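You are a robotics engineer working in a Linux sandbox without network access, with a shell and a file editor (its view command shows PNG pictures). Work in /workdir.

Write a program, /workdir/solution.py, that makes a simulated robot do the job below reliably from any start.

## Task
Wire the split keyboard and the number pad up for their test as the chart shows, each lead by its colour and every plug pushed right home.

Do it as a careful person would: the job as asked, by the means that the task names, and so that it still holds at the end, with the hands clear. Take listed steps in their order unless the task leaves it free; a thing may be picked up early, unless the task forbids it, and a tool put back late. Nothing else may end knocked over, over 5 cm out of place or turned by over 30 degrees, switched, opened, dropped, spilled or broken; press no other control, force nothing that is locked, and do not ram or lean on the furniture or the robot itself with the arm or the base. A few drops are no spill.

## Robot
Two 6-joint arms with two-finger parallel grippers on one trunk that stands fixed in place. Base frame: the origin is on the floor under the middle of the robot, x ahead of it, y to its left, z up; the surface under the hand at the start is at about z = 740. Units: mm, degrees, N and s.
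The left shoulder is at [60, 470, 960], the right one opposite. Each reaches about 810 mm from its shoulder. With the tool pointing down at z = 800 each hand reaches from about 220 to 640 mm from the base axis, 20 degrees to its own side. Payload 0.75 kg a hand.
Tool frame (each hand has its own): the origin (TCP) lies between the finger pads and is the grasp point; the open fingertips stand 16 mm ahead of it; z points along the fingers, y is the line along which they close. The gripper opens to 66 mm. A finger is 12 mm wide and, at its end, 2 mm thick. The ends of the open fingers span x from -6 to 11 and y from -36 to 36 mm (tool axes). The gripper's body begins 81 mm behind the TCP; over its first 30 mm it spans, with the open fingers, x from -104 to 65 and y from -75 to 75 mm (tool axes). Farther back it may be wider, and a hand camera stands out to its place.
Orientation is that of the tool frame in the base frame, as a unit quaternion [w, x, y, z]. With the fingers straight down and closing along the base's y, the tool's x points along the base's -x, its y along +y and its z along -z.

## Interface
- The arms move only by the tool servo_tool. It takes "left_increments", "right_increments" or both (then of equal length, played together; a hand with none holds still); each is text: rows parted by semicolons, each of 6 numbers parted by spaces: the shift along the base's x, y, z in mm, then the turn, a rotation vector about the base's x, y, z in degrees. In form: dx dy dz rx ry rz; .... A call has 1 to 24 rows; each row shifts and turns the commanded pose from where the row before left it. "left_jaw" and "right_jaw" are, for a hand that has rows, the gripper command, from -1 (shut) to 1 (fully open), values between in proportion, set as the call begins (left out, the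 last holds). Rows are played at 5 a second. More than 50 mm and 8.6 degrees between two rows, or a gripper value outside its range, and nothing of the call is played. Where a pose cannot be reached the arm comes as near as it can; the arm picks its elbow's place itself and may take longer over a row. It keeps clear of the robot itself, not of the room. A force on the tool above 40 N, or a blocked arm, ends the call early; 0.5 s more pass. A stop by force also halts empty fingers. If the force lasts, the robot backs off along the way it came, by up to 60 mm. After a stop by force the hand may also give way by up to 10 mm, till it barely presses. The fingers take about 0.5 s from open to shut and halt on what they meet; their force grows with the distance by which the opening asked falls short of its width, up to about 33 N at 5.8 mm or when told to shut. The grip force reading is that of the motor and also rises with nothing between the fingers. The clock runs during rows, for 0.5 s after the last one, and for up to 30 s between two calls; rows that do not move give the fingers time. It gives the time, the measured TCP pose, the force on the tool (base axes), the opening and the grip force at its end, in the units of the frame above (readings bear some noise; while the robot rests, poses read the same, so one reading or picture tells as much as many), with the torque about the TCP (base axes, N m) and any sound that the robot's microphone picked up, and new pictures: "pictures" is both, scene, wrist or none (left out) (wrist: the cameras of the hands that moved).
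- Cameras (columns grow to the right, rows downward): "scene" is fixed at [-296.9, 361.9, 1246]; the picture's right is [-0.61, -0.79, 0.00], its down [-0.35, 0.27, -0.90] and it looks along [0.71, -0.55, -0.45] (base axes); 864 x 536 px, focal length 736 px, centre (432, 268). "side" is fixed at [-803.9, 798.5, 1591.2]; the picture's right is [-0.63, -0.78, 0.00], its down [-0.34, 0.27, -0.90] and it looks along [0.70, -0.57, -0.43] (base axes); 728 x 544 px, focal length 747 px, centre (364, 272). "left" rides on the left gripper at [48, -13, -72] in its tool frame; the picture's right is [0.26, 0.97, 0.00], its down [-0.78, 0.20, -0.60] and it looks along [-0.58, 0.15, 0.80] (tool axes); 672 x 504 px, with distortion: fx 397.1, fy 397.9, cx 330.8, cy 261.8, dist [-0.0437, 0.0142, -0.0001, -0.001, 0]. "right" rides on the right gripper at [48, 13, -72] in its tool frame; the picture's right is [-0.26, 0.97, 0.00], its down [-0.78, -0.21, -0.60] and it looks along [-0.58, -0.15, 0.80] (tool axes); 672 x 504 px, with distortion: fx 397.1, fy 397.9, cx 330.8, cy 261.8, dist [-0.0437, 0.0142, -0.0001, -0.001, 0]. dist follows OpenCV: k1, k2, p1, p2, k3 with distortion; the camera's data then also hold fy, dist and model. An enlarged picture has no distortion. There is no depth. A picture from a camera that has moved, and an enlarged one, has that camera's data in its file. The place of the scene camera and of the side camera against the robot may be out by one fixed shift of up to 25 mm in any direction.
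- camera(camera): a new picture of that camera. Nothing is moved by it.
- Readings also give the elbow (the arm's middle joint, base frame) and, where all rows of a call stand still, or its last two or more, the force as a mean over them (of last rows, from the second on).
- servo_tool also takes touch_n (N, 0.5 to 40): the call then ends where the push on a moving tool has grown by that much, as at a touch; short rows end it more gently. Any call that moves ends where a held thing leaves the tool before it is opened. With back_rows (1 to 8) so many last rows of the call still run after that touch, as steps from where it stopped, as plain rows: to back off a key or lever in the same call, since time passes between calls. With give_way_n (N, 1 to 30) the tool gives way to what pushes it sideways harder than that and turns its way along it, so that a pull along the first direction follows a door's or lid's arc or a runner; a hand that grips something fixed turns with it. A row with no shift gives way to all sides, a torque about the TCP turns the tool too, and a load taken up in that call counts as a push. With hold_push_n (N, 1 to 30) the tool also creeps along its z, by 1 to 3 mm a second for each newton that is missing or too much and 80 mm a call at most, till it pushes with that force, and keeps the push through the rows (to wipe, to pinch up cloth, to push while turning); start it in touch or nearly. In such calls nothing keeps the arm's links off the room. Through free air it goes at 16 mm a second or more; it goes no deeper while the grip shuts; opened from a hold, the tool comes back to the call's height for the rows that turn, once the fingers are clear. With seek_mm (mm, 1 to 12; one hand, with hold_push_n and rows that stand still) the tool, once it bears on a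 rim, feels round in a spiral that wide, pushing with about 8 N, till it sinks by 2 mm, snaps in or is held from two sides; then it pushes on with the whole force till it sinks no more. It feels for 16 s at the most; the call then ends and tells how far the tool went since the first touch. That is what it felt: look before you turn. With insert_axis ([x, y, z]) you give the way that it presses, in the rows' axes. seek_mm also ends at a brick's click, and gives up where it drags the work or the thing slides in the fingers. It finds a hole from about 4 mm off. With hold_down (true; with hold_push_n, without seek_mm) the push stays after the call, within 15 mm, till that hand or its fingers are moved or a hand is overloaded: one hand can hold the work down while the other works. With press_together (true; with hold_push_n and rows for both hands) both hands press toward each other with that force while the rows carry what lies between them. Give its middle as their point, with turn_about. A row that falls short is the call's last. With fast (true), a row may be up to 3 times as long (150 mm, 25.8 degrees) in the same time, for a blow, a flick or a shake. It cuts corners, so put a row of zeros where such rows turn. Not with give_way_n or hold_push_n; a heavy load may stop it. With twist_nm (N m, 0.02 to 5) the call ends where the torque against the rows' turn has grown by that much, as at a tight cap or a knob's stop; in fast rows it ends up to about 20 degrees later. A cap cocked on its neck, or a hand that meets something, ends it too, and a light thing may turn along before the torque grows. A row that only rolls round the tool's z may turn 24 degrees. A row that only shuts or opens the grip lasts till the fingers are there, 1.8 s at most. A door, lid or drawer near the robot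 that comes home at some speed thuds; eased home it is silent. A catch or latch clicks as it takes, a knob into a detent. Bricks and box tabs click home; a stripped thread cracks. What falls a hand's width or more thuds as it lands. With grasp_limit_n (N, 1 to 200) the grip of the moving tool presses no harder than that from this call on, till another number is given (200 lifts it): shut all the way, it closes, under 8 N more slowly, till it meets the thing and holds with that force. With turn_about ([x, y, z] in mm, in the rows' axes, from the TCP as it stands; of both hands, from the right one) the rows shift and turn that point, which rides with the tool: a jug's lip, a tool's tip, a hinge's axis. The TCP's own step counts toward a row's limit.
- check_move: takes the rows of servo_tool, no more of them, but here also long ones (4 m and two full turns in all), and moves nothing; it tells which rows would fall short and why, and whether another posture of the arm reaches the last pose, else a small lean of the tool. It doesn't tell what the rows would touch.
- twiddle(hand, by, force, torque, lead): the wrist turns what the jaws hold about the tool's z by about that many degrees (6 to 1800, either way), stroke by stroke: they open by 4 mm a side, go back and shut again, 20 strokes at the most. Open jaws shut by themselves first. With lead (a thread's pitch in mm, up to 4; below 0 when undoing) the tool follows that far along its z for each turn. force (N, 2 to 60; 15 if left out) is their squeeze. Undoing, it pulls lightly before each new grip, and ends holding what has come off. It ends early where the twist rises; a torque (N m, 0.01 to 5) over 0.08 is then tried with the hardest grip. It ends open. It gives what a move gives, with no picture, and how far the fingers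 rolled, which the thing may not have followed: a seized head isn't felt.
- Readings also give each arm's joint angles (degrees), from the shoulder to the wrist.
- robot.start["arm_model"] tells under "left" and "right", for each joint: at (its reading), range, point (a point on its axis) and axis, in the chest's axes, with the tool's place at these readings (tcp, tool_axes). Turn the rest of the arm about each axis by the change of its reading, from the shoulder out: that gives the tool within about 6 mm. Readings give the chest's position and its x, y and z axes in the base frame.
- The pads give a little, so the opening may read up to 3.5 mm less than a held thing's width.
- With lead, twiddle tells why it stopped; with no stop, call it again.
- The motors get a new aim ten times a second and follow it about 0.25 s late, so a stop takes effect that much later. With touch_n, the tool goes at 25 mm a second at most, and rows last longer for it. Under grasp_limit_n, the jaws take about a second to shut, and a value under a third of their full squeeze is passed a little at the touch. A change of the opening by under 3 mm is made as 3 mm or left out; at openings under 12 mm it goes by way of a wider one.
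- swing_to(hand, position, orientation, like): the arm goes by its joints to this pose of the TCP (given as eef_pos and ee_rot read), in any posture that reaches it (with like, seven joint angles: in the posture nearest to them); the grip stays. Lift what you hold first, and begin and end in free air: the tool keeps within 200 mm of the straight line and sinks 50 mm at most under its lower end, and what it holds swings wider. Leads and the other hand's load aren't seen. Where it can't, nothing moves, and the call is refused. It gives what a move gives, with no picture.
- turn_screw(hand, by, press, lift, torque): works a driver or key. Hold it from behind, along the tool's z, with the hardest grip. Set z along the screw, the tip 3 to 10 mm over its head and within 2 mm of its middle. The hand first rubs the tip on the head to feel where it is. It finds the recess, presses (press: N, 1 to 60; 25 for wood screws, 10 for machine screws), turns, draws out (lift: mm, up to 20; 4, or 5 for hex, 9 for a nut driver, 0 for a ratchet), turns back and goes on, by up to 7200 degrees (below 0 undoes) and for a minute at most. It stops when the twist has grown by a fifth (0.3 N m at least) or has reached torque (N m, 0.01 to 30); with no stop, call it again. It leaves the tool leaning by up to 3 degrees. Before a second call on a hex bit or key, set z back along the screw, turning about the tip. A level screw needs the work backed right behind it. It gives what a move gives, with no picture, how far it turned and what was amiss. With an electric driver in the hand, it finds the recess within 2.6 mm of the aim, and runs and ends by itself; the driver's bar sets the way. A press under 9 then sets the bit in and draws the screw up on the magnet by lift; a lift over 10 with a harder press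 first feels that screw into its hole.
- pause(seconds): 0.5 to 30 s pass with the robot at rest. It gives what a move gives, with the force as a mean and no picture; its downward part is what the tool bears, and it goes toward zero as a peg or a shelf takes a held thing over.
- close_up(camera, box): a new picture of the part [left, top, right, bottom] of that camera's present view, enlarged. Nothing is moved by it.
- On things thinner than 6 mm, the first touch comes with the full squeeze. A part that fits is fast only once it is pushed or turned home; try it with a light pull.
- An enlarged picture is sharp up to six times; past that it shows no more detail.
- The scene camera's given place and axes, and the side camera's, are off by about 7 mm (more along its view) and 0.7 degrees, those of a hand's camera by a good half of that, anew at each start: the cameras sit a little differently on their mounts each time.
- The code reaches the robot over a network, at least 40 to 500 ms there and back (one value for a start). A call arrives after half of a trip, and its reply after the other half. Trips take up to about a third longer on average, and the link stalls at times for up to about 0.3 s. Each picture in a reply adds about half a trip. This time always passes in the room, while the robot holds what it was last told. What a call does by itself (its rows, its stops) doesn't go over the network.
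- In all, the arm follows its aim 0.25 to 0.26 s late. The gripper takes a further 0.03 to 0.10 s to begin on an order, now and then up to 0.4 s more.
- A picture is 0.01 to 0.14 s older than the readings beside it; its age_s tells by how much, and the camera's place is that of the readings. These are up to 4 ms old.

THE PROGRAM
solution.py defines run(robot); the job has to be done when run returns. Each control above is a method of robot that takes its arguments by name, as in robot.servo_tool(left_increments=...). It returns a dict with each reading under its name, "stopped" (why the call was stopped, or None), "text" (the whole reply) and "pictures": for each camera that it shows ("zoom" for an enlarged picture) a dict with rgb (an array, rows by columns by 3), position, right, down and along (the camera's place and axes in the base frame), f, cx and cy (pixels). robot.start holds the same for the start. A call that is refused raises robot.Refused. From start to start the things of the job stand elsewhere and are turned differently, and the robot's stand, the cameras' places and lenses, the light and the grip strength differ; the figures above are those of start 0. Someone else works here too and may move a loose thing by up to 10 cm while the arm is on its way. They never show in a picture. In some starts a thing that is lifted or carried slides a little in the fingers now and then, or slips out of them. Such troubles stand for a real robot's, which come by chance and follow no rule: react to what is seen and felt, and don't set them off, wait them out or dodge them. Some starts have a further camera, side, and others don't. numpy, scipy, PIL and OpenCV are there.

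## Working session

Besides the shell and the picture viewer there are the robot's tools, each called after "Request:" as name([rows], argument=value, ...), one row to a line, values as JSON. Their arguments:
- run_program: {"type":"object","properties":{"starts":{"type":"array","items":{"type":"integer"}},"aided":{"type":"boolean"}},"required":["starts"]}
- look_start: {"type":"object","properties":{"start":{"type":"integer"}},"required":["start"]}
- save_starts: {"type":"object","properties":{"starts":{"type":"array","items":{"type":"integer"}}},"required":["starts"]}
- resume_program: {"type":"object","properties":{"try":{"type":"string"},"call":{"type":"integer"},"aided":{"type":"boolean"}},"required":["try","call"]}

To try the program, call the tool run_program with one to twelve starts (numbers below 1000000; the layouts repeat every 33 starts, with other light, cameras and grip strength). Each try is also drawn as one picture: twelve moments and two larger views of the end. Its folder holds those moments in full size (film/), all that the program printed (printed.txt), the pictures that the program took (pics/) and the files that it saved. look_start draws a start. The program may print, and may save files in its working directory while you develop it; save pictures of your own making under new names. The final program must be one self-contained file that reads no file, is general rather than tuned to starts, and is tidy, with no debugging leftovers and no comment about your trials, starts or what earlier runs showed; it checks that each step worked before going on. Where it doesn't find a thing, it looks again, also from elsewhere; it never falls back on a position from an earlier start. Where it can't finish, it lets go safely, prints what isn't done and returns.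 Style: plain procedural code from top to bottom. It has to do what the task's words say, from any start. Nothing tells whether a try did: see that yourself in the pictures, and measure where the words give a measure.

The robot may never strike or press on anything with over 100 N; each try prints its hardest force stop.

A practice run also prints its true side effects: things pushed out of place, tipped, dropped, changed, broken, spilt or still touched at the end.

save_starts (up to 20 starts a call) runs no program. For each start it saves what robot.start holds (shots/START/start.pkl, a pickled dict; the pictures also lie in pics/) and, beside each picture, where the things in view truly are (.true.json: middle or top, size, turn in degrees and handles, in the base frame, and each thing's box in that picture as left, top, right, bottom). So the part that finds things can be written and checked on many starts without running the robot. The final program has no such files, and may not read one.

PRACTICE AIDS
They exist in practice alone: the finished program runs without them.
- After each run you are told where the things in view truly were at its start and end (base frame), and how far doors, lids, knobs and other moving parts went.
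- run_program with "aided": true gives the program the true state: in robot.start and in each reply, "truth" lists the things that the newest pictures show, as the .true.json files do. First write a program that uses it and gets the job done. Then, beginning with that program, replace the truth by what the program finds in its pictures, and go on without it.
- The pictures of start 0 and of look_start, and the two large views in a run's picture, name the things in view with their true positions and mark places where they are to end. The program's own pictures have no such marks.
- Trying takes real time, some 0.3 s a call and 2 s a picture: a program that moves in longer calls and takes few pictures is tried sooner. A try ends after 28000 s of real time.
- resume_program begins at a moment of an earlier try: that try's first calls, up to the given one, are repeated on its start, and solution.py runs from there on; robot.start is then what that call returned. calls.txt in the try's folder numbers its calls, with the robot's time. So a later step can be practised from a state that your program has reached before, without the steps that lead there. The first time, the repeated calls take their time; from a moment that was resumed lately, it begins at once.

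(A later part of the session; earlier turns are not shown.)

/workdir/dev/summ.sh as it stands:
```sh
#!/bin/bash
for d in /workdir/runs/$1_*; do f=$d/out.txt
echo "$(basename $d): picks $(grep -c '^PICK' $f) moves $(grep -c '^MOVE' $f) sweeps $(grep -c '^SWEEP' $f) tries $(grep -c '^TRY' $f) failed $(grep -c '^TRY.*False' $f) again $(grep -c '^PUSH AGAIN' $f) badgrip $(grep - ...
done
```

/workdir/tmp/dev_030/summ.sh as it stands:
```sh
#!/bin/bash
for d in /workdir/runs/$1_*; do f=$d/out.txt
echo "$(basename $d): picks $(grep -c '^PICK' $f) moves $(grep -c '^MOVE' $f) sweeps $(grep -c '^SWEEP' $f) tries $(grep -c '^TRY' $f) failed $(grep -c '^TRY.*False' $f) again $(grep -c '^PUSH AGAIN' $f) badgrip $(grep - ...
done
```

Request:
run_program(starts=[165,166,167,170,172,175,177,183,185,187,188,192], aided=true)

```text
start 165: the program ran to its end; ended at 881 s after 640 calls; force stops 0; side effects: none; picture: runs/039_start165/film.png
truly, at the start (base frame, mm): red test lead middle [428.0, 57.0, 743.0]; red small jack plug middle [404.0, 209.0, 745.0], turned 9.0 degrees; red small jack plug middle [453.0, -95.0, 745.0], turned -171.0 degrees; blue test lead middle [278.0, -84.0, 742.0]; blue narrow usb plug middle [271.0, 155.0, 744.0], turned 7.0 degrees; blue wide usb plug middle [272.0, -325.0, 745.0], turned 178.0 degrees; yellow test lead middle [315.0, 58.0, 743.0]; yellow narrow usb plug middle [278.0, 219.0, 744.0], turned 15.0 degrees; yellow wide usb plug middle [351.0, -105.0, 745.0], turned -167.0 degrees; white test lead middle [411.0, -300.0, 743.0]; white large jack plug middle [416.0, -133.0, 747.0], turned -2.0 degrees; white large jack plug middle [407.0, -467.0, 747.0], turned 178.0 degrees; black test lead middle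 [295.0, -406.0, 743.0]; black power plug middle [298.0, -230.0, 746.0], turned -1.0 degrees; black power plug middle [294.0, -583.0, 746.0], turned 179.0 degrees; left keyboard half middle [522.0, 25.0, 786.0], turned 90.0 degrees
truly, at the end (base frame, mm): red test lead middle [368.0, 87.0, 767.0]; red small jack plug middle [441.0, 133.0, 778.0], turned -91.0 degrees; red small jack plug middle [459.0, 60.0, 780.0], turned 90.0 degrees; blue test lead middle [343.0, -131.0, 759.0]; blue narrow usb plug middle [455.0, -10.0, 780.0], turned -90.0 degrees; blue wide usb plug middle [455.0, -256.0, 780.0], turned -90.0 degrees; yellow test lead middle [368.0, -166.0, 765.0]; yellow narrow usb plug middle [455.0, -116.0, 780.0], turned -91.0 degrees; yellow wide usb plug middle [455.0, -208.0, 780.0], turned -90.0 degrees; white test lead middle [379.0, -373.0, 763.0]; white large jack plug middle [466.0, -304.0, 780.0], turned -90.0 degrees; white large jack plug middle [466.0, -447.0, 780.0], turned -90.0 degrees; black test lead middle [374.0, -453.0, 764.0]; black power plug middle [454.0, -352.0, 780.0], turned -90.0 degrees; black power plug middle [456.0, -547.0, 780.0], turned -90.0 degrees; right keyboard half middle [505.0, 168.0, 785.0], turned 90.0 degrees

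start 166: the program ran to its end; ended at 1066 s after 764 calls; force stops 0; side effects: none; picture: runs/039_start166/film.png
truly, at the start (base frame, mm): red test lead middle [460.0, 142.0, 743.0]; red small jack plug middle [467.0, 296.0, 745.0], turned -3.0 degrees; red small jack plug middle [455.0, -12.0, 745.0], turned 178.0 degrees; blue test lead middle [285.0, -109.0, 742.0]; blue narrow usb plug middle [295.0, 131.0, 744.0], turned -2.0 degrees; blue wide usb plug middle [275.0, -350.0, 745.0], turned 178.0 degrees; yellow test lead middle [323.0, 27.0, 743.0]; yellow narrow usb plug middle [323.0, 193.0, 744.0], turned 0.0 degrees; yellow wide usb plug middle [322.0, -139.0, 745.0], turned 180.0 degrees; white test lead middle [406.0, -274.0, 743.0]; white large jack plug middle [393.0, -107.0, 747.0], turned 4.0 degrees; white large jack plug middle [421.0, -440.0, 747.0], turned -175.0 degrees; black test lead middle [249.0, -243.0, 743.0]; black power plug middle [250.0, -67.0, 746.0], turned 0.0 degrees; black power plug middle [249.0, -420.0, 746.0], turned 180.0 degrees; left keyboard half middle [522.0, 75.0, 786.0], turned 90.0 degrees
truly, at the end (base frame, mm): red test lead middle [368.0, 142.0, 766.0]; red small jack plug middle [441.0, 184.0, 778.0], turned -90.0 degrees; red small jack plug middle [459.0, 110.0, 780.0], turned 90.0 degrees; blue test lead middle [343.0, -82.0, 758.0]; blue narrow usb plug middle [455.0, 40.0, 780.0], turned -90.0 degrees; blue wide usb plug middle [455.0, -206.0, 780.0], turned -90.0 degrees; yellow test lead middle [367.0, -119.0, 764.0]; yellow narrow usb plug middle [455.0, -75.0, 780.0], turned -91.0 degrees; yellow wide usb plug middle [455.0, -158.0, 780.0], turned -90.0 degrees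; white test lead middle [405.0, -318.0, 774.0]; white large jack plug middle [466.0, -254.0, 780.0], turned -90.0 degrees; white large jack plug middle [466.0, -397.0, 780.0], turned 89.0 degrees; black test lead middle [373.0, -400.0, 768.0]; black power plug middle [455.0, -302.0, 780.0], turned -90.0 degrees; black power plug middle [456.0, -497.0, 780.0], turned -90.0 degrees; right keyboard half middle [505.0, 219.0, 785.0], turned 90.0 degrees

start 167: the program ran to its end; ended at 1414 s after 972 calls; force stops 0; side effects: none; picture: runs/039_start167/film.png
truly, at the start (base frame, mm): red test lead middle [430.0, 125.0, 743.0]; red small jack plug middle [400.0, 276.0, 745.0], turned 11.0 degrees; red small jack plug middle [461.0, -25.0, 745.0], turned -169.0 degrees; blue test lead middle [354.0, -94.0, 742.0]; blue narrow usb plug middle [405.0, 141.0, 744.0], turned -12.0 degrees; blue wide usb plug middle [302.0, -330.0, 745.0], turned 168.0 degrees; yellow test lead middle [324.0, -1.0, 743.0]; yellow narrow usb plug middle [291.0, 161.0, 744.0], turned 12.0 degrees; yellow wide usb plug middle [359.0, -163.0, 745.0], turned -167.0 degrees; white test lead middle [397.0, -369.0, 743.0]; white large jack plug middle [403.0, -202.0, 747.0], turned -2.0 degrees; white large jack plug middle [394.0, -536.0, 747.0], turned 179.0 degrees; black test lead middle [241.0, -308.0, 743.0]; black power plug middle [241.0, -131.0, 746.0], turned 0.0 degrees; black power plug middle [243.0, -485.0, 746.0], turned -180.0 degrees; left keyboard half middle [515.0, 75.0, 786.0], turned 95.0 degrees
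truly, at the end (base frame, mm): red test lead middle [382.0, 157.0, 761.0]; red small jack plug middle [459.0, 183.0, 780.0], turned -90.0 degrees; red small jack plug middle [459.0, 113.0, 780.0], turned -89.0 degrees; blue test lead middle [343.0, -81.0, 758.0]; blue narrow usb plug middle [455.0, 43.0, 780.0], turned -89.0 degrees; blue wide usb plug middle [455.0, -206.0, 780.0], turned -90.0 degrees; yellow test lead middle [368.0, -115.0, 764.0]; yellow narrow usb plug middle [455.0, -63.0, 780.0], turned -90.0 degrees; yellow wide usb plug middle [455.0, -158.0, 780.0], turned -90.0 degrees; white test lead middle [376.0, -320.0, 771.0]; white large jack plug middle [466.0, -254.0, 780.0], turned -90.0 degrees; white large jack plug middle [466.0, -397.0, 780.0], turned -90.0 degrees; black test lead middle [375.0, -404.0, 763.0]; black power plug middle [456.0, -302.0, 780.0], turned -90.0 degrees; black power plug middle [456.0, -497.0, 780.0], turned -90.0 degrees; right keyboard half middle [523.0, 218.0, 786.0], turned 90.0 degrees

start 170: the program ran to its end; ended at 988 s after 777 calls; force stops 0; side effects: none; picture: runs/039_start170/film.png
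truly, at the start (base frame, mm): red test lead middle [347.0, 118.0, 743.0]; red small jack plug middle [375.0, 269.0, 745.0], turned -10.0 degrees; red small jack plug middle [320.0, -34.0, 745.0], turned 170.0 degrees; blue test lead middle [238.0, 62.0, 742.0]; blue narrow usb plug middle [256.0, 302.0, 744.0], turned 0.0 degrees; blue wide usb plug middle [219.0, -179.0, 745.0], turned 176.0 degrees; yellow test lead middle [251.0, 69.0, 744.0]; yellow narrow usb plug middle [226.0, 233.0, 744.0], turned 4.0 degrees; yellow wide usb plug middle [279.0, -95.0, 745.0], turned -174.0 degrees; white test lead middle [349.0, -334.0, 743.0]; white large jack plug middle [334.0, -168.0, 747.0], turned 5.0 degrees; white large jack plug middle [366.0, -500.0, 747.0], turned -175.0 degrees; black test lead middle [270.0, -366.0, 743.0]; black power plug middle [288.0, -190.0, 746.0], turned -6.0 degrees; black power plug middle [254.0, -542.0, 746.0], turned 174.0 degrees; left keyboard half middle [468.0, 85.0, 786.0], turned 90.0 degrees
truly, at the end (base frame, mm): red test lead middle [326.0, 151.0, 769.0]; red small jack plug middle [409.0, 185.0, 780.0], turned -90.0 degrees; red small jack plug middle [409.0, 120.0, 780.0], turned 90.0 degrees; blue test lead middle [294.0, -77.0, 759.0]; blue narrow usb plug middle [405.0, 50.0, 780.0], turned -90.0 degrees; blue wide usb plug middle [405.0, -206.0, 780.0], turned -90.0 degrees; yellow test lead middle [318.0, -116.0, 762.0]; yellow narrow usb plug middle [405.0, -67.0, 780.0], turned -90.0 degrees; yellow wide usb plug middle [405.0, -158.0, 780.0], turned -90.0 degrees; white test lead middle [328.0, -320.0, 767.0]; white large jack plug middle [416.0, -254.0, 780.0], turned -90.0 degrees; white large jack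 plug middle [416.0, -397.0, 780.0], turned -90.0 degrees; black test lead middle [324.0, -403.0, 765.0]; black power plug middle [406.0, -302.0, 780.0], turned -89.0 degrees; black power plug middle [405.0, -497.0, 780.0], turned -90.0 degrees; right keyboard half middle [473.0, 220.0, 786.0], turned 90.0 degrees

start 172: the program ran to its end; ended at 879 s after 717 calls; force stops 0; side effects: none; picture: runs/039_start172/film.png
truly, at the start (base frame, mm): red test lead middle [358.0, 114.0, 743.0]; red small jack plug middle [370.0, 267.0, 745.0], turned -4.0 degrees; red small jack plug middle [348.0, -40.0, 745.0], turned 176.0 degrees; blue test lead middle [268.0, -21.0, 742.0]; blue narrow usb plug middle [261.0, 219.0, 744.0], turned 2.0 degrees; blue wide usb plug middle [275.0, -262.0, 745.0], turned -178.0 degrees; yellow test lead middle [387.0, 17.0, 743.0]; yellow narrow usb plug middle [411.0, 181.0, 744.0], turned -8.0 degrees; yellow wide usb plug middle [363.0, -148.0, 745.0], turned 172.0 degrees; white test lead middle [367.0, -303.0, 744.0]; white large jack plug middle [409.0, -142.0, 747.0], turned -8.0 degrees; white large jack plug middle [289.0, -449.0, 747.0], turned 144.0 degrees; black test lead middle [361.0, -406.0, 743.0]; black power plug middle [318.0, -235.0, 746.0], turned 14.0 degrees; black power plug middle [405.0, -577.0, 746.0], turned -166.0 degrees; number pad middle [508.0, -48.0, 786.0], turned 95.0 degrees
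truly, at the end (base frame, mm): red test lead middle [393.0, 163.0, 764.0]; red small jack plug middle [459.0, 185.0, 780.0], turned -90.0 degrees; red small jack plug middle [459.0, 117.0, 780.0], turned 90.0 degrees; blue test lead middle [344.0, -80.0, 758.0]; blue narrow usb plug middle [455.0, 47.0, 780.0], turned -90.0 degrees; blue wide usb plug middle [455.0, -206.0, 780.0], turned -90.0 degrees; yellow test lead middle [369.0, -110.0, 762.0]; yellow narrow usb plug middle [455.0, -57.0, 780.0], turned -90.0 degrees; yellow wide usb plug middle [455.0, -158.0, 780.0], turned -90.0 degrees; white test lead middle [387.0, -310.0, 763.0]; white large jack plug middle [466.0, -254.0, 780.0], turned -90.0 degrees; white large jack plug middle [466.0, -397.0, 780.0], turned -90.0 degrees; black test lead middle [374.0, -399.0, 763.0]; black power plug middle [456.0, -302.0, 780.0], turned -89.0 degrees; black power plug middle [456.0, -497.0, 780.0], turned -91.0 degrees; right keyboard half middle [523.0, 220.0, 786.0], turned 90.0 degrees

start 175: the program ran to its end; ended at 1107 s after 763 calls; force stops 0; side effects: none; picture: runs/039_start175/film.png
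truly, at the start (base frame, mm): red test lead middle [487.0, 119.0, 743.0]; red small jack plug middle [487.0, 273.0, 745.0], turned 0.0 degrees; red small jack plug middle [489.0, -35.0, 745.0], turned -180.0 degrees; blue test lead middle [359.0, 54.0, 742.0]; blue narrow usb plug middle [316.0, 290.0, 744.0], turned 10.0 degrees; blue wide usb plug middle [403.0, -184.0, 745.0], turned -170.0 degrees; yellow test lead middle [384.0, 127.0, 743.0]; yellow narrow usb plug middle [377.0, 292.0, 744.0], turned 2.0 degrees; yellow wide usb plug middle [390.0, -40.0, 745.0], turned -178.0 degrees; white test lead middle [473.0, -388.0, 743.0]; white large jack plug middle [477.0, -221.0, 747.0], turned -1.0 degrees; white large jack plug middle [471.0, -555.0, 747.0], turned 179.0 degrees; black test lead middle [317.0, -320.0, 743.0]; black power plug middle [337.0, -144.0, 746.0], turned -6.0 degrees; black power plug middle [298.0, -495.0, 746.0], turned 174.0 degrees; left keyboard half middle [546.0, 75.0, 785.0], turned 85.0 degrees
truly, at the end (base frame, mm): red test lead middle [422.0, 164.0, 767.0]; red small jack plug middle [509.0, 185.0, 780.0], turned 90.0 degrees; red small jack plug middle [491.0, 110.0, 778.0], turned -90.0 degrees; blue test lead middle [384.0, -86.0, 758.0]; blue narrow usb plug middle [488.0, 41.0, 778.0], turned -90.0 degrees; blue wide usb plug middle [505.0, -206.0, 780.0], turned -90.0 degrees; yellow test lead middle [410.0, -118.0, 761.0]; yellow narrow usb plug middle [487.0, -62.0, 777.0], turned -90.0 degrees; yellow wide usb plug middle [505.0, -158.0, 780.0], turned -90.0 degrees; white test lead middle [435.0, -316.0, 759.0]; white large jack plug middle [516.0, -254.0, 780.0], turned -90.0 degrees; white large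 jack plug middle [516.0, -397.0, 780.0], turned -90.0 degrees; black test lead middle [423.0, -402.0, 766.0]; black power plug middle [506.0, -302.0, 780.0], turned -90.0 degrees; black power plug middle [505.0, -497.0, 780.0], turned -91.0 degrees; right keyboard half middle [573.0, 220.0, 786.0], turned 90.0 degrees

start 177: the program ran to its end; ended at 1339 s after 809 calls; force stops 0; side effects: none; picture: runs/039_start177/film.png
truly, at the start (base frame, mm): red test lead middle [411.0, 101.0, 744.0]; red small jack plug middle [392.0, 254.0, 745.0], turned 4.0 degrees; red small jack plug middle [429.0, -52.0, 745.0], turned -176.0 degrees; blue test lead middle [295.0, -89.0, 742.0]; blue narrow usb plug middle [302.0, 151.0, 744.0], turned -2.0 degrees; blue wide usb plug middle [288.0, -331.0, 745.0], turned 178.0 degrees; yellow test lead middle [397.0, 104.0, 743.0]; yellow narrow usb plug middle [455.0, 259.0, 744.0], turned -21.0 degrees; yellow wide usb plug middle [338.0, -52.0, 745.0], turned 159.0 degrees; white test lead middle [420.0, -388.0, 743.0]; white large jack plug middle [397.0, -223.0, 747.0], turned 8.0 degrees; white large jack plug middle [446.0, -553.0, 747.0], turned -172.0 degrees; black test lead middle [392.0, -304.0, 743.0]; black power plug middle [365.0, -130.0, 746.0], turned 9.0 degrees; black power plug middle [420.0, -479.0, 746.0], turned -171.0 degrees; left keyboard half middle [500.0, 77.0, 785.0], turned 86.0 degrees
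truly, at the end (base frame, mm): red test lead middle [359.0, 159.0, 766.0]; red small jack plug middle [441.0, 195.0, 778.0], turned 90.0 degrees; red small jack plug middle [441.0, 113.0, 778.0], turned -91.0 degrees; blue test lead middle [341.0, -65.0, 758.0]; blue narrow usb plug middle [437.0, 44.0, 778.0], turned -92.0 degrees; blue wide usb plug middle [455.0, -206.0, 780.0], turned -91.0 degrees; yellow test lead middle [399.0, -85.0, 763.0]; yellow narrow usb plug middle [455.0, -65.0, 781.0], turned -90.0 degrees; yellow wide usb plug middle [455.0, -158.0, 780.0], turned -90.0 degrees; white test lead middle [401.0, -320.0, 766.0]; white large jack plug middle [466.0, -254.0, 780.0], turned -90.0 degrees; white large jack plug middle [466.0, -397.0, 780.0], turned 90.0 degrees; black test lead middle [374.0, -399.0, 762.0]; black power plug middle [455.0, -302.0, 780.0], turned -90.0 degrees; black power plug middle [456.0, -497.0, 779.0], turned -91.0 degrees; right keyboard half middle [505.0, 229.0, 785.0], turned 90.0 degrees

start 183: the program ran to its end; ended at 929 s after 660 calls; force stops 0; side effects: none; picture: runs/039_start183/film.png
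truly, at the start (base frame, mm): red test lead middle [504.0, 119.0, 743.0]; red small jack plug middle [498.0, 273.0, 745.0], turned 2.0 degrees; red small jack plug middle [510.0, -35.0, 745.0], turned -178.0 degrees; blue test lead middle [315.0, -105.0, 742.0]; blue narrow usb plug middle [334.0, 135.0, 744.0], turned -4.0 degrees; blue wide usb plug middle [296.0, -346.0, 745.0], turned 176.0 degrees; yellow test lead middle [381.0, 115.0, 743.0]; yellow narrow usb plug middle [317.0, 268.0, 744.0], turned 23.0 degrees; yellow wide usb plug middle [445.0, -38.0, 745.0], turned -157.0 degrees; white test lead middle [466.0, -287.0, 743.0]; white large jack plug middle [460.0, -120.0, 747.0], turned 2.0 degrees; white large jack plug middle [475.0, -453.0, 747.0], turned -177.0 degrees; black test lead middle [359.0, -371.0, 743.0]; black power plug middle [344.0, -195.0, 746.0], turned 5.0 degrees; black power plug middle [375.0, -547.0, 746.0], turned -175.0 degrees; left keyboard half middle [570.0, 70.0, 786.0], turned 91.0 degrees
truly, at the end (base frame, mm): red test lead middle [427.0, 153.0, 768.0]; red small jack plug middle [509.0, 185.0, 780.0], turned 90.0 degrees; red small jack plug middle [509.0, 105.0, 780.0], turned 90.0 degrees; blue test lead middle [392.0, -86.0, 759.0]; blue narrow usb plug middle [505.0, 35.0, 780.0], turned -90.0 degrees; blue wide usb plug middle [505.0, -206.0, 780.0], turned -90.0 degrees; yellow test lead middle [419.0, -116.0, 762.0]; yellow narrow usb plug middle [505.0, -67.0, 780.0], turned -91.0 degrees; yellow wide usb plug middle [505.0, -158.0, 780.0], turned -90.0 degrees; white test lead middle [432.0, -316.0, 761.0]; white large jack plug middle [516.0, -254.0, 780.0], turned -90.0 degrees; white large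 jack plug middle [516.0, -397.0, 780.0], turned -92.0 degrees; black test lead middle [422.0, -400.0, 771.0]; black power plug middle [506.0, -302.0, 780.0], turned -90.0 degrees; black power plug middle [506.0, -497.0, 780.0], turned -90.0 degrees; right keyboard half middle [573.0, 220.0, 786.0], turned 90.0 degrees

start 185: the program ran to its end; ended at 1106 s after 806 calls; force stops 0; side effects: none; picture: runs/039_start185/film.png
truly, at the start (base frame, mm): red test lead middle [370.0, 129.0, 743.0]; red small jack plug middle [368.0, 283.0, 745.0], turned 1.0 degrees; red small jack plug middle [373.0, -25.0, 745.0], turned -179.0 degrees; blue test lead middle [271.0, 15.0, 742.0]; blue narrow usb plug middle [273.0, 255.0, 744.0], turned 0.0 degrees; blue wide usb plug middle [269.0, -227.0, 745.0], turned 180.0 degrees; yellow test lead middle [333.0, 31.0, 743.0]; yellow narrow usb plug middle [356.0, 195.0, 744.0], turned -8.0 degrees; yellow wide usb plug middle [311.0, -134.0, 745.0], turned 172.0 degrees; white test lead middle [393.0, -279.0, 743.0]; white large jack plug middle [421.0, -114.0, 747.0], turned -10.0 degrees; white large jack plug middle [367.0, -444.0, 747.0], turned 171.0 degrees; black test lead middle [330.0, -393.0, 743.0]; black power plug middle [362.0, -219.0, 746.0], turned -11.0 degrees; black power plug middle [298.0, -566.0, 746.0], turned 170.0 degrees; left keyboard half middle [522.0, 75.0, 786.0], turned 90.0 degrees
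truly, at the end (base frame, mm): red test lead middle [395.0, 166.0, 762.0]; red small jack plug middle [459.0, 190.0, 780.0], turned -90.0 degrees; red small jack plug middle [459.0, 110.0, 780.0], turned 89.0 degrees; blue test lead middle [343.0, -87.0, 758.0]; blue narrow usb plug middle [455.0, 40.0, 780.0], turned -90.0 degrees; blue wide usb plug middle [455.0, -206.0, 780.0], turned -90.0 degrees; yellow test lead middle [368.0, -117.0, 763.0]; yellow narrow usb plug middle [455.0, -71.0, 780.0], turned -90.0 degrees; yellow wide usb plug middle [455.0, -158.0, 780.0], turned -90.0 degrees; white test lead middle [376.0, -321.0, 773.0]; white large jack plug middle [466.0, -254.0, 780.0], turned -90.0 degrees; white large jack plug middle [466.0, -397.0, 780.0], turned -90.0 degrees; black test lead middle [375.0, -394.0, 764.0]; black power plug middle [456.0, -302.0, 780.0], turned -90.0 degrees; black power plug middle [456.0, -497.0, 780.0], turned -91.0 degrees; right keyboard half middle [523.0, 226.0, 786.0], turned 90.0 degrees

start 187: the program ran to its end; ended at 847 s after 652 calls; force stops 3, the hardest at 44 N; side effects: none; picture: runs/039_start187/film.png
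truly, at the start (base frame, mm): red test lead middle [396.0, 134.0, 743.0]; red small jack plug middle [395.0, 288.0, 745.0], turned 0.0 degrees; red small jack plug middle [399.0, -20.0, 745.0], turned -179.0 degrees; blue test lead middle [298.0, 42.0, 742.0]; blue narrow usb plug middle [297.0, 281.0, 744.0], turned 0.0 degrees; blue wide usb plug middle [298.0, -199.0, 745.0], turned -180.0 degrees; yellow test lead middle [287.0, 56.0, 744.0]; yellow narrow usb plug middle [262.0, 219.0, 744.0], turned 0.0 degrees; yellow wide usb plug middle [328.0, -104.0, 745.0], turned -172.0 degrees; white test lead middle [373.0, -279.0, 743.0]; white large jack plug middle [396.0, -113.0, 747.0], turned -8.0 degrees; white large jack plug middle [353.0, -444.0, 747.0], turned 173.0 degrees; black test lead middle [322.0, -397.0, 743.0]; black power plug middle [339.0, -221.0, 746.0], turned -5.0 degrees; black power plug middle [306.0, -573.0, 746.0], turned 175.0 degrees; left keyboard half middle [519.0, 82.0, 786.0], turned 87.0 degrees
truly, at the end (base frame, mm): red test lead middle [383.0, 164.0, 764.0]; red small jack plug middle [459.0, 185.0, 780.0], turned -90.0 degrees; red small jack plug middle [459.0, 116.0, 780.0], turned 92.0 degrees; blue test lead middle [344.0, -81.0, 759.0]; blue narrow usb plug middle [455.0, 46.0, 780.0], turned -90.0 degrees; blue wide usb plug middle [455.0, -206.0, 780.0], turned -90.0 degrees; yellow test lead middle [368.0, -120.0, 764.0]; yellow narrow usb plug middle [455.0, -73.0, 780.0], turned -90.0 degrees; yellow wide usb plug middle [455.0, -158.0, 780.0], turned -90.0 degrees; white test lead middle [386.0, -314.0, 760.0]; white large jack plug middle [466.0, -254.0, 780.0], turned -90.0 degrees; white large jack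 plug middle [466.0, -397.0, 780.0], turned -92.0 degrees; black test lead middle [374.0, -401.0, 764.0]; black power plug middle [456.0, -302.0, 780.0], turned -90.0 degrees; black power plug middle [456.0, -497.0, 780.0], turned -90.0 degrees; right keyboard half middle [523.0, 220.0, 786.0], turned 90.0 degrees

start 188: the program ran to its end; ended at 954 s after 785 calls; force stops 0; side effects: none; picture: runs/039_start188/film.png
truly, at the start (base frame, mm): red test lead middle [393.0, 101.0, 744.0]; red small jack plug middle [417.0, 253.0, 745.0], turned -11.0 degrees; red small jack plug middle [370.0, -51.0, 749.0], turned 170.0 degrees; blue test lead middle [351.0, 62.0, 742.0]; blue narrow usb plug middle [292.0, 295.0, 744.0], turned 14.0 degrees; blue wide usb plug middle [410.0, -172.0, 745.0], turned -165.0 degrees; yellow test lead middle [332.0, 29.0, 743.0]; yellow narrow usb plug middle [348.0, 193.0, 745.0], turned -10.0 degrees; yellow wide usb plug middle [322.0, -138.0, 745.0], turned 176.0 degrees; white test lead middle [429.0, -223.0, 743.0]; white large jack plug middle [428.0, -56.0, 747.0], turned 0.0 degrees; white large jack plug middle [431.0, -390.0, 747.0], turned -179.0 degrees; black test lead middle [308.0, -383.0, 743.0]; black power plug middle [319.0, -207.0, 746.0], turned -4.0 degrees; black power plug middle [298.0, -559.0, 746.0], turned 176.0 degrees; left keyboard half middle [515.0, 73.0, 786.0], turned 87.0 degrees
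truly, at the end (base frame, mm): red test lead middle [375.0, 145.0, 773.0]; red small jack plug middle [459.0, 185.0, 780.0], turned 89.0 degrees; red small jack plug middle [459.0, 107.0, 780.0], turned -89.0 degrees; blue test lead middle [361.0, -61.0, 761.0]; blue narrow usb plug middle [455.0, 38.0, 780.0], turned -91.0 degrees; blue wide usb plug middle [456.0, -206.0, 780.0], turned -90.0 degrees; yellow test lead middle [368.0, -115.0, 762.0]; yellow narrow usb plug middle [455.0, -66.0, 780.0], turned -90.0 degrees; yellow wide usb plug middle [455.0, -158.0, 780.0], turned -90.0 degrees; white test lead middle [377.0, -327.0, 767.0]; white large jack plug middle [466.0, -254.0, 780.0], turned -90.0 degrees; white large jack plug middle [466.0, -397.0, 780.0], turned -90.0 degrees; black test lead middle [374.0, -396.0, 764.0]; black power plug middle [456.0, -302.0, 780.0], turned -89.0 degrees; black power plug middle [455.0, -496.0, 780.0], turned -92.0 degrees; right keyboard half middle [523.0, 220.0, 786.0], turned 90.0 degrees

start 192: the program ran to its end; ended at 1010 s after 673 calls; force stops 0; side effects: none; picture: runs/039_start192/film.png
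truly, at the start (base frame, mm): red test lead middle [389.0, 99.0, 743.0]; red small jack plug middle [371.0, 252.0, 745.0], turned 6.0 degrees; red small jack plug middle [407.0, -54.0, 745.0], turned -174.0 degrees; blue test lead middle [392.0, -52.0, 742.0]; blue narrow usb plug middle [362.0, 187.0, 744.0], turned 7.0 degrees; blue wide usb plug middle [424.0, -291.0, 745.0], turned -173.0 degrees; yellow test lead middle [344.0, 109.0, 743.0]; yellow narrow usb plug middle [329.0, 273.0, 744.0], turned 5.0 degrees; yellow wide usb plug middle [359.0, -57.0, 745.0], turned -175.0 degrees; white test lead middle [401.0, -323.0, 743.0]; white large jack plug middle [368.0, -159.0, 747.0], turned 12.0 degrees; white large jack plug middle [436.0, -486.0, 747.0], turned -168.0 degrees; black test lead middle [291.0, -357.0, 743.0]; black power plug middle [303.0, -181.0, 746.0], turned -4.0 degrees; black power plug middle [280.0, -534.0, 746.0], turned 176.0 degrees; left keyboard half middle [522.0, 75.0, 786.0], turned 90.0 degrees
truly, at the end (base frame, mm): red test lead middle [380.0, 166.0, 762.0]; red small jack plug middle [441.0, 188.0, 778.0], turned -90.0 degrees; red small jack plug middle [459.0, 111.0, 780.0], turned 89.0 degrees; blue test lead middle [347.0, -68.0, 758.0]; blue narrow usb plug middle [455.0, 41.0, 780.0], turned -91.0 degrees; blue wide usb plug middle [455.0, -206.0, 780.0], turned -90.0 degrees; yellow test lead middle [371.0, -119.0, 761.0]; yellow narrow usb plug middle [455.0, -65.0, 780.0], turned -90.0 degrees; yellow wide usb plug middle [455.0, -159.0, 779.0], turned -89.0 degrees; white test lead middle [394.0, -309.0, 762.0]; white large jack plug middle [466.0, -254.0, 780.0], turned -90.0 degrees; white large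 jack plug middle [466.0, -397.0, 780.0], turned 90.0 degrees; black test lead middle [374.0, -403.0, 765.0]; black power plug middle [456.0, -302.0, 780.0], turned -90.0 degrees; black power plug middle [456.0, -497.0, 780.0], turned -90.0 degrees; right keyboard half middle [505.0, 223.0, 785.0], turned 90.0 degrees
```

```bash
cd /workdir; dev/summ.sh 039 | cut -c10-; f=runs/039_start165/out.txt; awk '/^CHECKPOINT/{p=($3=="black" && $4=="tester")} p' $f | grep -E "^(CHECK|push|TRY|again|gap|OUT|PUSH|feel|held)" | cut -c1-220; grep -h -B3 "passed its limit" runs/039_start187/out.txt | cut -c1-130; grep -h "pop\|left the" runs/039_*/out.txt | cut -c1-200
```

```text
165: picks 14 moves 4 sweeps 0 tries 10 failed 0 again 0 badgrip 0 putback -1 stops 0 downs 27 overviews 6 maxOUT -0.21 minheld 0.58 1
166: picks 16 moves 6 sweeps 1 tries 10 failed 0 again 0 badgrip 0 putback 0 stops 0 downs 36 overviews 18 maxOUT -0.14 minheld 0.59 0
167: picks 18 moves 7 sweeps 0 tries 13 failed 3 again 0 badgrip 0 putback 1 stops 0 downs 34 overviews 6 maxOUT -0.21 minheld 0.47 0
170: picks 16 moves 6 sweeps 1 tries 11 failed 1 again 0 badgrip 0 putback 0 stops 0 downs 31 overviews 8 maxOUT -0.17 minheld 0.51 0
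172: picks 16 moves 4 sweeps 0 tries 10 failed 0 again 0 badgrip 0 putback 1 stops 0 downs 30 overviews 8 maxOUT -0.19 minheld 0.26 0
175: picks 16 moves 6 sweeps 1 tries 10 failed 0 again 0 badgrip 0 putback 0 stops 0 downs 30 overviews 10 maxOUT -0.24 minheld 0.58 0
177: picks 18 moves 7 sweeps 0 tries 11 failed 1 again 0 badgrip 1 putback -1 stops 0 downs 34 overviews 9 maxOUT -0.25 minheld 0.40 1
183: picks 14 moves 4 sweeps 1 tries 10 failed 0 again 0 badgrip 0 putback 0 stops 0 downs 28 overviews 6 maxOUT -0.22 minheld 0.55 0
185: picks 14 moves 4 sweeps 0 tries 10 failed 0 again 2 badgrip 0 putback 0 stops 0 downs 26 overviews 5 maxOUT 0.80 minheld 0.63 0
187: picks 16 moves 6 sweeps 1 tries 10 failed 0 again 0 badgrip 0 putback -4 stops 3 downs 30 overviews 10 maxOUT -0.12 minheld 0.59 0
188: picks 20 moves 8 sweeps 0 tries 11 failed 0 again 0 badgrip 1 putback 0 stops 0 downs 34 overviews 6 maxOUT -0.14 minheld 0.71 0
192: picks 16 moves 6 sweeps 0 tries 10 failed 0 again 0 badgrip 2 putback -2 stops 0 downs 28 overviews 8 maxOUT 0.47 minheld 0.40 0
CHECKPOINT 158 black tester
again tester POWER [ 0.85  0.12 -0.48  0.02  0.27 -0.19] 34 34 
OUT None 0
held [-12.57  -0.17  18.5   -0.43  20.35  -0.25] 0.87
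held [-12.35  -0.01  18.6    0.17  20.23   0.36] 0.86
held [-12.54  -0.06  18.31  -0.48  17.91   0.37] 0.86
feel 0 [-0.15  0.36  0.61] [-11.5  -3.1   6.7]
feel 1 [1.22 0.36 0.85] [-4.6 -0.3  1.7]
feel 2 [1.25 0.29 0.91] [-4.2 -0.2  1.9]
feel 3 [1.24 0.26 0.9 ] [-6.9 -2.1  2.2]
push 5 (0, 0, 0) [ 4.28  0.48 -0.66] False [-15.8  -2.1   5. ] 
push 5 (0, 0, 0) [ 7.86  0.2  -0.48] True [-11.   -1.4   5.4] 
push 5 (0, 0, 0) [ 8.03  0.22 -0.53] True [-12.2  -1.9   2.1] 
TRY power tester right 20 home True [ 8.03  0.22 -0.53]
again tester POWER [-0.11  0.32  0.31 -0.19 -0.9  -0.39] 34 35 
gap power [ 0.34  0.06  0.55 -1.08 -6.68  0.77] 0.74 [(0.73, array([-0.2,  0.1,  0.8])), (0.74, array([0.2, 0.1, 0.7])), (0.74, array([0.3, 0.1, 0.6]))]
OUT -0.82 0.60
CHECKPOINT 610 black tester
again tester POWER [-0.13 -0.3  -0.12 -0.02 -0.05 -0.01] 26 35 
gap power [ 0.16  0.11  0.74 -1.19 -6.83  0.79] 0.74 [(0.72, array([-0.3,  0.1,  1. ])), (0.73, array([0. , 0.1, 0.8])), (0.74, array([0.2, 0.1, 0.7]))]
OUT -0.81 0.08
SWEEP right (0, -15, 0) 1 behind 34 room 119.16 length 25
    #284 r 3 at [ 338.3  -381.54  801.02] aim [ -6.05 -19.14 -10.04] F [ 1. -0.  4.] w 44.50  t374/561
   fit white large jack [ 344.49 -382.11  748.78] -104.49 roll -0.43 0.69 [0.69, 0.61, 0.61, 0.33]
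    #286 r 4 at [ 369.44 -380.41  805.59] aim [  0.46 -13.49   0.81] F [-2.  0.  4.] w 0.00  stopped in row 4 (right hand): the fo
    #287 r 3 at [ 372.45 -377.52  796.98] aim [  0.45 -12.68   0.72] F [-4. -2. -1.] w 0.00  stopped in row 3 (right hand): the fo
--
    #290 r 5 at [ 342.66 -370.26  760.18] aim [  0.13 -10.    -6.31] F [-6. -1. 15.] w 0.00  t384/581
    #291 r 3 at [ 341.06 -369.24  758.38] aim [  1.69 -10.9   -9.06] F [-8. -1. 23.] w 0.00  t385/586
set down [-3.28 -5.49  3.69]
    #292 r 4 at [ 346.32 -369.71  760.34] aim [  0.78 -12.39   0.86] F [5. 1. 5.] w 0.00  stopped in row 4 (right hand): the force
    #402 l 5 at [265.19 150.02 823.77] aim [8.91 4.18 1.63] F [-0.  1.  0.] w 0.00  stopped in row 5 (left hand): the held thing left the tool; the commanded pose is now the measured one t546/824
    #374 r 5 at [344.9  -46.43 831.49] aim [ 0.3  -4.07  1.11] F [-1. -3.  1.] w 0.00  stopped in row 5 (right hand): the held thing left the tool; the commanded pose is now the measured one t621/848
    #208 r 8 at [ 322.81 -287.69  770.41] aim [ 4.1  -3.26 -5.58] F [-0.  0.  3.] w 4.70  heard: pop t249/379
```

```bash
cd /workdir; grep -A8 "^CHECKPOINT.*black tester" runs/039_start166/out.txt | grep -E "^(CHECK|gap|OUT)" | cut -c1-100; for s in 165 166 167 170 172 175 177 183 185 187 188 192; do echo "$s $(awk '/^CHECKPOINT/{p=($3=="black")} p' runs/039_start$s/out.txt | grep -E "^(TRY|OUT -?[0-9])" | sed -E 's/TRY power (...)[a-z]* right [0-9]+ home //; s/OUT ([-0-9.]+).*/\1/' | tr '\n' ' ' | tr -s ' ' | cut -c1-200)"; done; n=$(grep "^CHECKPOINT.*black tester" runs/039_start166/out.txt | tail -1 | cut -d' ' -f2); python dev/view.py 039_165:611p 039_166:$((n+1))p 2 900
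```

```text
CHECKPOINT 220 black tester
OUT None 0
CHECKPOINT 734 black tester
gap power [ 1.35  0.01 -0.02 -0.57 -3.95  0.85] 0.78 [(0.75, array([1. , 0. , 0.2])), (0.78, array([
OUT -1.33 -0.38
CHECKPOINT 737 white tester
165 True [10.01 0.31 0.45] -0.79 True [ 8.03 0.22 -0.53] -0.82 -0.78 -0.81 
166 True [ 8.75 -0.81 0.41] -1.11 True [ 8.27 -0.44 0.48] -1.28 -1.18 -1.33 
167 True [ 9.39 -0.15 0.15] -1.36 True [ 9.6 -0.53 -0.01] -1.45 -0.83 -1.42 
170 True [9.51 0.32 0.4 ] -1.39 True [ 9.47 -0.29 0.85] -1.42 -1.32 -1.46 
172 True [10. 0.05 0.51] -1.26 True [9.23 0.42 0.99] -1.46 -1.28 -1.37 
175 True [9.66 0.63 0.97] -1.49 True [ 9.81 -0.33 0.45] -1.07 -1.26 -1.12 
177 True [ 9.61 -0. -0.41] -1.35 True [8.96 0.73 0.76] -1.19 -1.20 -1.26 
183 True [9.44 0.64 0.66] -1.35 True [9.67 0.22 0.19] -1.30 -1.29 -1.59 
185 True [9.24 0.04 0.13] -1.30 True [ 8.39 -0.29 0.5 ] -1.28 0.80 -1.35 -1.00 -1.40 0.53 -1.21 -1.22 -1.09 
187 True [9.76 0.43 0.18] -1.17 True [10.72 -0.67 0.06] -1.17 -1.30 -1.33 
188 True [9.68 0.81 0.45] -1.33 True [9.03 0.52 0.86] -1.27 -1.35 True [8.9 0.37 0.31] -1.30 -1.20 -1.47 
192 True [ 9.46 -0.02 0.28] -1.27 True [8.61 0.13 1. ] -1.37 -1.29 -1.39 
```

View /workdir/tmp/m.png

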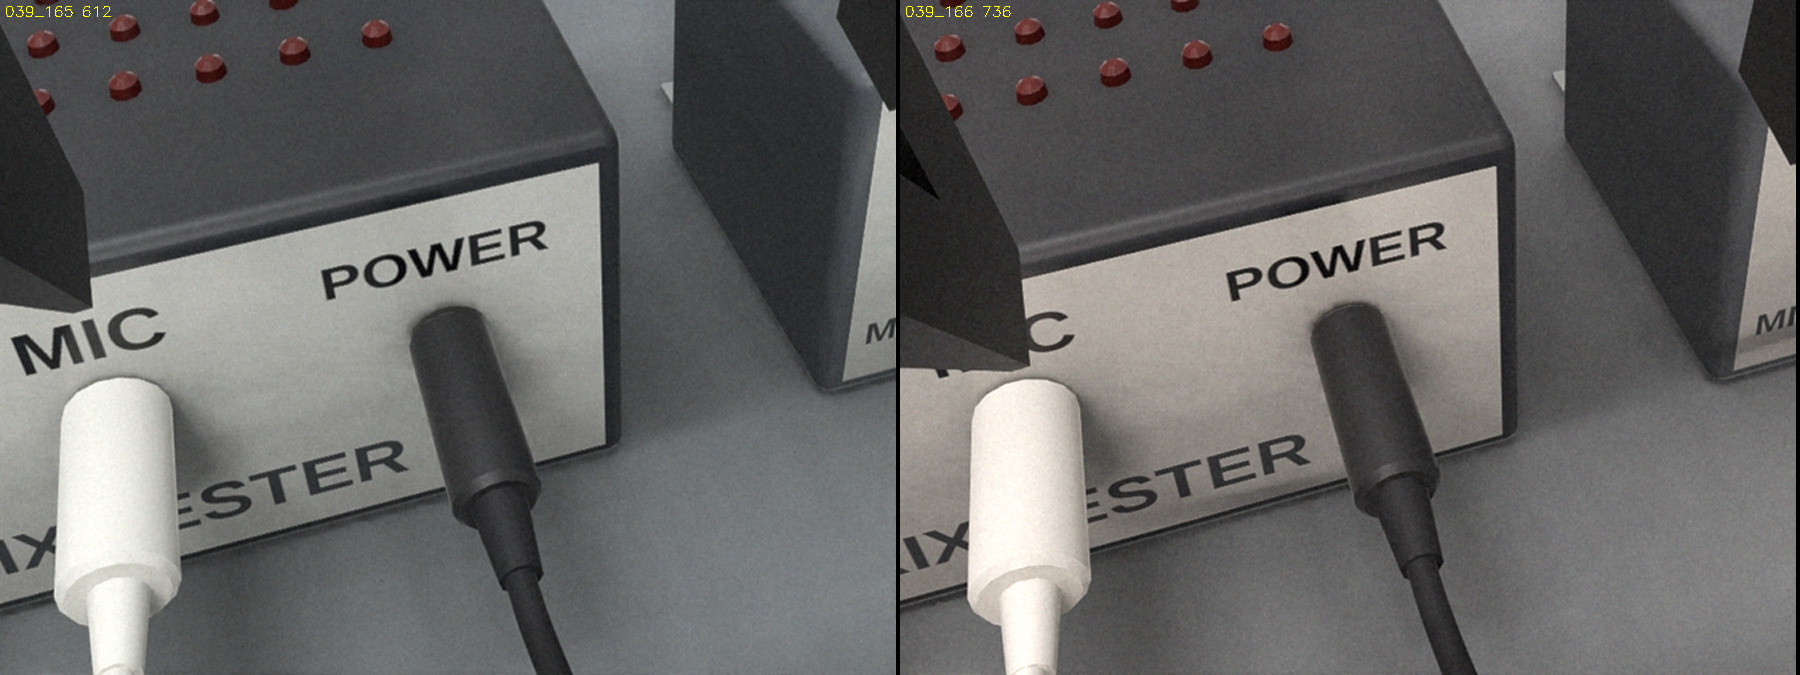

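```bash
cd /workdir; cat > /tmp/f6.py <<'E'
import glob,re,collections,numpy as np
R=collections.defaultdict(list)
for f in sorted(glob.glob('runs/03[0269]_*/out.txt')):
    L=[l for l in open(f) if not l.startswith('    #')]
    for i,l in enumerate(L):
        if l.startswith('TRY') and 'home True' in l and L[i-1].startswith('push') and L[i-2].startswith('push'):
            kind=' '.join(l.split()[1:3]) if 'power' not in l else 'power'
            def P(s):
                v=re.findall(r'\[([^\]]*)\]',s); return int(s.split()[1]),float(v[0].split()[0]),float(v[1].split()[0])
            a,b=P(L[i-2]),P(L[i-1])
            out=next((float(x.split()[1]) for x in L[i:i+8] if x.startswith('OUT') and 'None' not in x),np.nan)
            R[kind,b[0]].append((b[1]-a[1],out,b[2],'STOPPED' in L[i-1]))
for k in sorted(R):
    r=np.array(R[k],float); print(k,len(r),'final step mean %.2f max %.2f'%(r[:,0].mean(),r[:,0].max()),'OUT mean %.2f sd %.2f max %.2f'%(np.nanmean(r[:,1]),np.nanstd(r[:,1]),np.nanmax(r[:,1])),'Fx %.0f'%r[:,2].mean(),'stops',int(r[:,3].sum()))
E
python /tmp/f6.py; grep -n "def push_home" -A24 dev/job.py
```

```text
('large jack', 5) 1 final step mean 0.11 max 0.11 OUT mean -0.25 sd 0.00 max -0.25 Fx -19 stops 0
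('large jack', 12) 15 final step mean 0.52 max 1.44 OUT mean -0.41 sd 0.11 max -0.20 Fx -21 stops 0
('large jack', 19) 44 final step mean 0.42 max 1.71 OUT mean -0.38 sd 0.13 max -0.13 Fx -29 stops 0
('large jack', 26) 36 final step mean 0.48 max 1.79 OUT mean -0.39 sd 0.09 max -0.21 Fx -36 stops 0
('narrow usb', 12) 14 final step mean 0.21 max 1.06 OUT mean -0.56 sd 0.10 max -0.38 Fx -22 stops 0
('narrow usb', 19) 81 final step mean 0.12 max 0.46 OUT mean -0.56 sd 0.11 max -0.28 Fx -28 stops 0
('narrow usb', 26) 1 final step mean 0.05 max 0.05 OUT mean nan sd nan max nan Fx 5 stops 1
('power', 5) 16 final step mean 0.68 max 1.74 OUT mean -1.26 sd 0.16 max -0.82 Fx -11 stops 0
('power', 12) 35 final step mean 0.88 max 1.60 OUT mean -1.32 sd 0.12 max -1.08 Fx -20 stops 0
('power', 19) 46 final step mean 0.26 max 1.12 OUT mean -1.31 sd 0.12 max -0.79 Fx -28 stops 0
('power', 26) 2 final step mean 0.34 max 0.49 OUT mean -1.40 sd 0.02 max -1.38 Fx -28 stops 0
('small jack', 12) 49 final step mean 0.44 max 1.57 OUT mean -0.61 sd 0.09 max -0.32 Fx -21 stops 0
('small jack', 19) 33 final step mean 0.25 max 3.16 OUT mean -0.63 sd 0.08 max -0.48 Fx -26 stops 2
('small jack', 26) 12 final step mean 2.77 max 17.42 OUT mean -0.65 sd 0.08 max -0.48 Fx -27 stops 2
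('wide usb', 5) 1 final step mean 0.08 max 0.08 OUT mean -0.49 sd 0.00 max -0.49 Fx -9 stops 0
('wide usb', 12) 42 final step mean 0.66 max 1.93 OUT mean -0.40 sd 0.13 max -0.07 Fx -21 stops 0
('wide usb', 19) 52 final step mean 0.22 max 0.71 OUT mean -0.41 sd 0.11 max -0.16 Fx -28 stops 0
('wide usb', 26) 1 final step mean 0.31 max 0.31 OUT mean -0.51 sd 0.00 max -0.51 Fx -37 stops 0
90:def push_home(arm, plug, socket):
91-    """Pushes the plug in along its axis, harder and harder, rocks it if it sticks, and pushes once more when it has snapped."""
92-    length, force, tip = PINS[plug['kind']][0], 5, tip_at(arm, plug, socket)
93-    axis = (tip - np.clip(tip, -1.2, 1.2)) * (0, 1, 1)
94-    rocks = [(0, 0, 0), (0, 0, 2), (0, 0, -2), (0, 2, 0), (0, -2, 0)]
95-    for _ in range(25):
96-        home, ahead = arm['snapped'], np.clip(length - 1 - tip[0], 1, 6 if force < 10 else 1)
97-        stopped = go(arm, hand_for(plug, socket, axis + rocks[0] + (tip[0] + ahead, 0, 0)), push=(force, 0, 0), stride=5, free=False)['stopped']
98-        before, tip = tip, tip_at(arm, plug, socket)
99-        if tip[0] > length + 3:  # the keyboard has slid
100-            axis[1] = tip[1]
101-        say('push', force, rocks[0], tip, arm['snapped'], arm['force'], 'STOPPED' if stopped else '')  # DEV
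102-        if not arm['snapped'] and (tip[0] < before[0] + 2.5 or tip[0] > length - 2):
103-            if force < 26 and len(rocks) == 5 and not stopped:
104-                force += 7
105-            else:
106-                force = max(5, force - 4 * bool(stopped))
107-                rocks.pop(0)
108-        if home or not rocks or not holds(arm, plug) or (force > 19 and tip[0] < 1.8):
109-            break
110-
111-
112-def insert(arm, plug, socket):
113-    """Brings the held plug to its socket and pushes it in. Tells whether it is in, home or not."""
114-    arm['snapped'] = False/tmp/f6.py:14: RuntimeWarning: Mean of empty slice
  r=np.array(R[k],float); print(k,len(r),'final step mean %.2f max %.2f'%(r[:,0].mean(),r[:,0].max()),'OUT mean %.2f sd %.2f max %.2f'%(np.nanmean(r[:,1]),np.nanstd(r[:,1]),np.nanmax(r[:,1])),'Fx %.0f'%r[:,2].mean(),'stops',int(r[:,3].sum()))
numpy/lib/_nanfunctions_impl.py:2015: RuntimeWarning: Degrees of freedom <= 0 for slice.
  var = nanvar(a, axis=axis, dtype=dtype, out=out, ddof=ddof,
/tmp/f6.py:14: RuntimeWarning: All-NaN slice encountered
  r=np.array(R[k],float); print(k,len(r),'final step mean %.2f max %.2f'%(r[:,0].mean(),r[:,0].max()),'OUT mean %.2f sd %.2f max %.2f'%(np.nanmean(r[:,1]),np.nanstd(r[:,1]),np.nanmax(r[:,1])),'Fx %.0f'%r[:,2].mean(),'stops',int(r[:,3].sum()))
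```

```bash
cd /workdir; grep -l "pop" runs/03[0269]_*/out.txt; cat > /tmp/f7.py <<'E'
import glob,re,collections,numpy as np
R=collections.defaultdict(list)
for f in sorted(glob.glob('runs/03[0269]_*/out.txt')):
    first={};cur=None
    for l in open(f):
        if l.startswith('CHECKPOINT'): cur=tuple(l.split()[2:])
        if l.startswith(('TRY','PUSH AGAIN')): first.pop(cur,None)
        if l.startswith('OUT') and 'None' not in l:
            o=float(l.split()[1])
            if cur in first:
                R[cur[0]].append(o-first[cur])
                if o-first[cur]>0.3: print(f[5:-8],cur,first[cur],o)
            else: first[cur]=o
for k in R: r=np.array(R[k]); print(k,len(r),'med %.2f'%np.median(r),'mad %.2f'%np.median(abs(r-np.median(r))),np.sort(r)[:3].round(2),np.sort(r)[-6:].round(2))
E
python /tmp/f7.py
```

```text
runs/030_start22/out.txt
runs/030_start23/out.txt
runs/032_start41/out.txt
runs/039_start188/out.txt
030_start10 ('black', 'supply') -1.48 -0.9
030_start10 ('blue', 'tester') -0.66 -0.36
030_start22 ('blue', 'left', 'half') -0.65 -0.32
030_start23 ('black', 'supply') -1.25 -0.11
030_start24 ('black', 'tester') -0.95 0.67
030_start24 ('black', 'supply') -1.57 -0.95
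032_start60 ('yellow', 'tester') -0.49 0.9
036_start156 ('black', 'supply') -1.42 -1.05
039_start167 ('black', 'supply') -1.36 -0.83
039_start185 ('black', 'supply') -1.3 0.8
039_start185 ('black', 'tester') -1.28 0.53
039_start192 ('yellow', 'tester') -0.23 0.47
black 112 med 0.00 mad 0.08 [-0.36 -0.29 -0.26] [0.58 0.62 1.14 1.62 1.81 2.1 ]
white 114 med 0.01 mad 0.05 [-0.18 -0.15 -0.15] [0.14 0.14 0.16 0.17 0.2  0.24]
yellow 108 med 0.04 mad 0.05 [-0.22 -0.18 -0.18] [0.25 0.26 0.27 0.3  0.7  1.39]
blue 109 med 0.05 mad 0.06 [-0.19 -0.17 -0.16] [0.21 0.23 0.24 0.3  0.3  0.33]
red 102 med 0.01 mad 0.03 [-0.2  -0.07 -0.07] [0.12 0.12 0.13 0.13 0.14 0.21]
```

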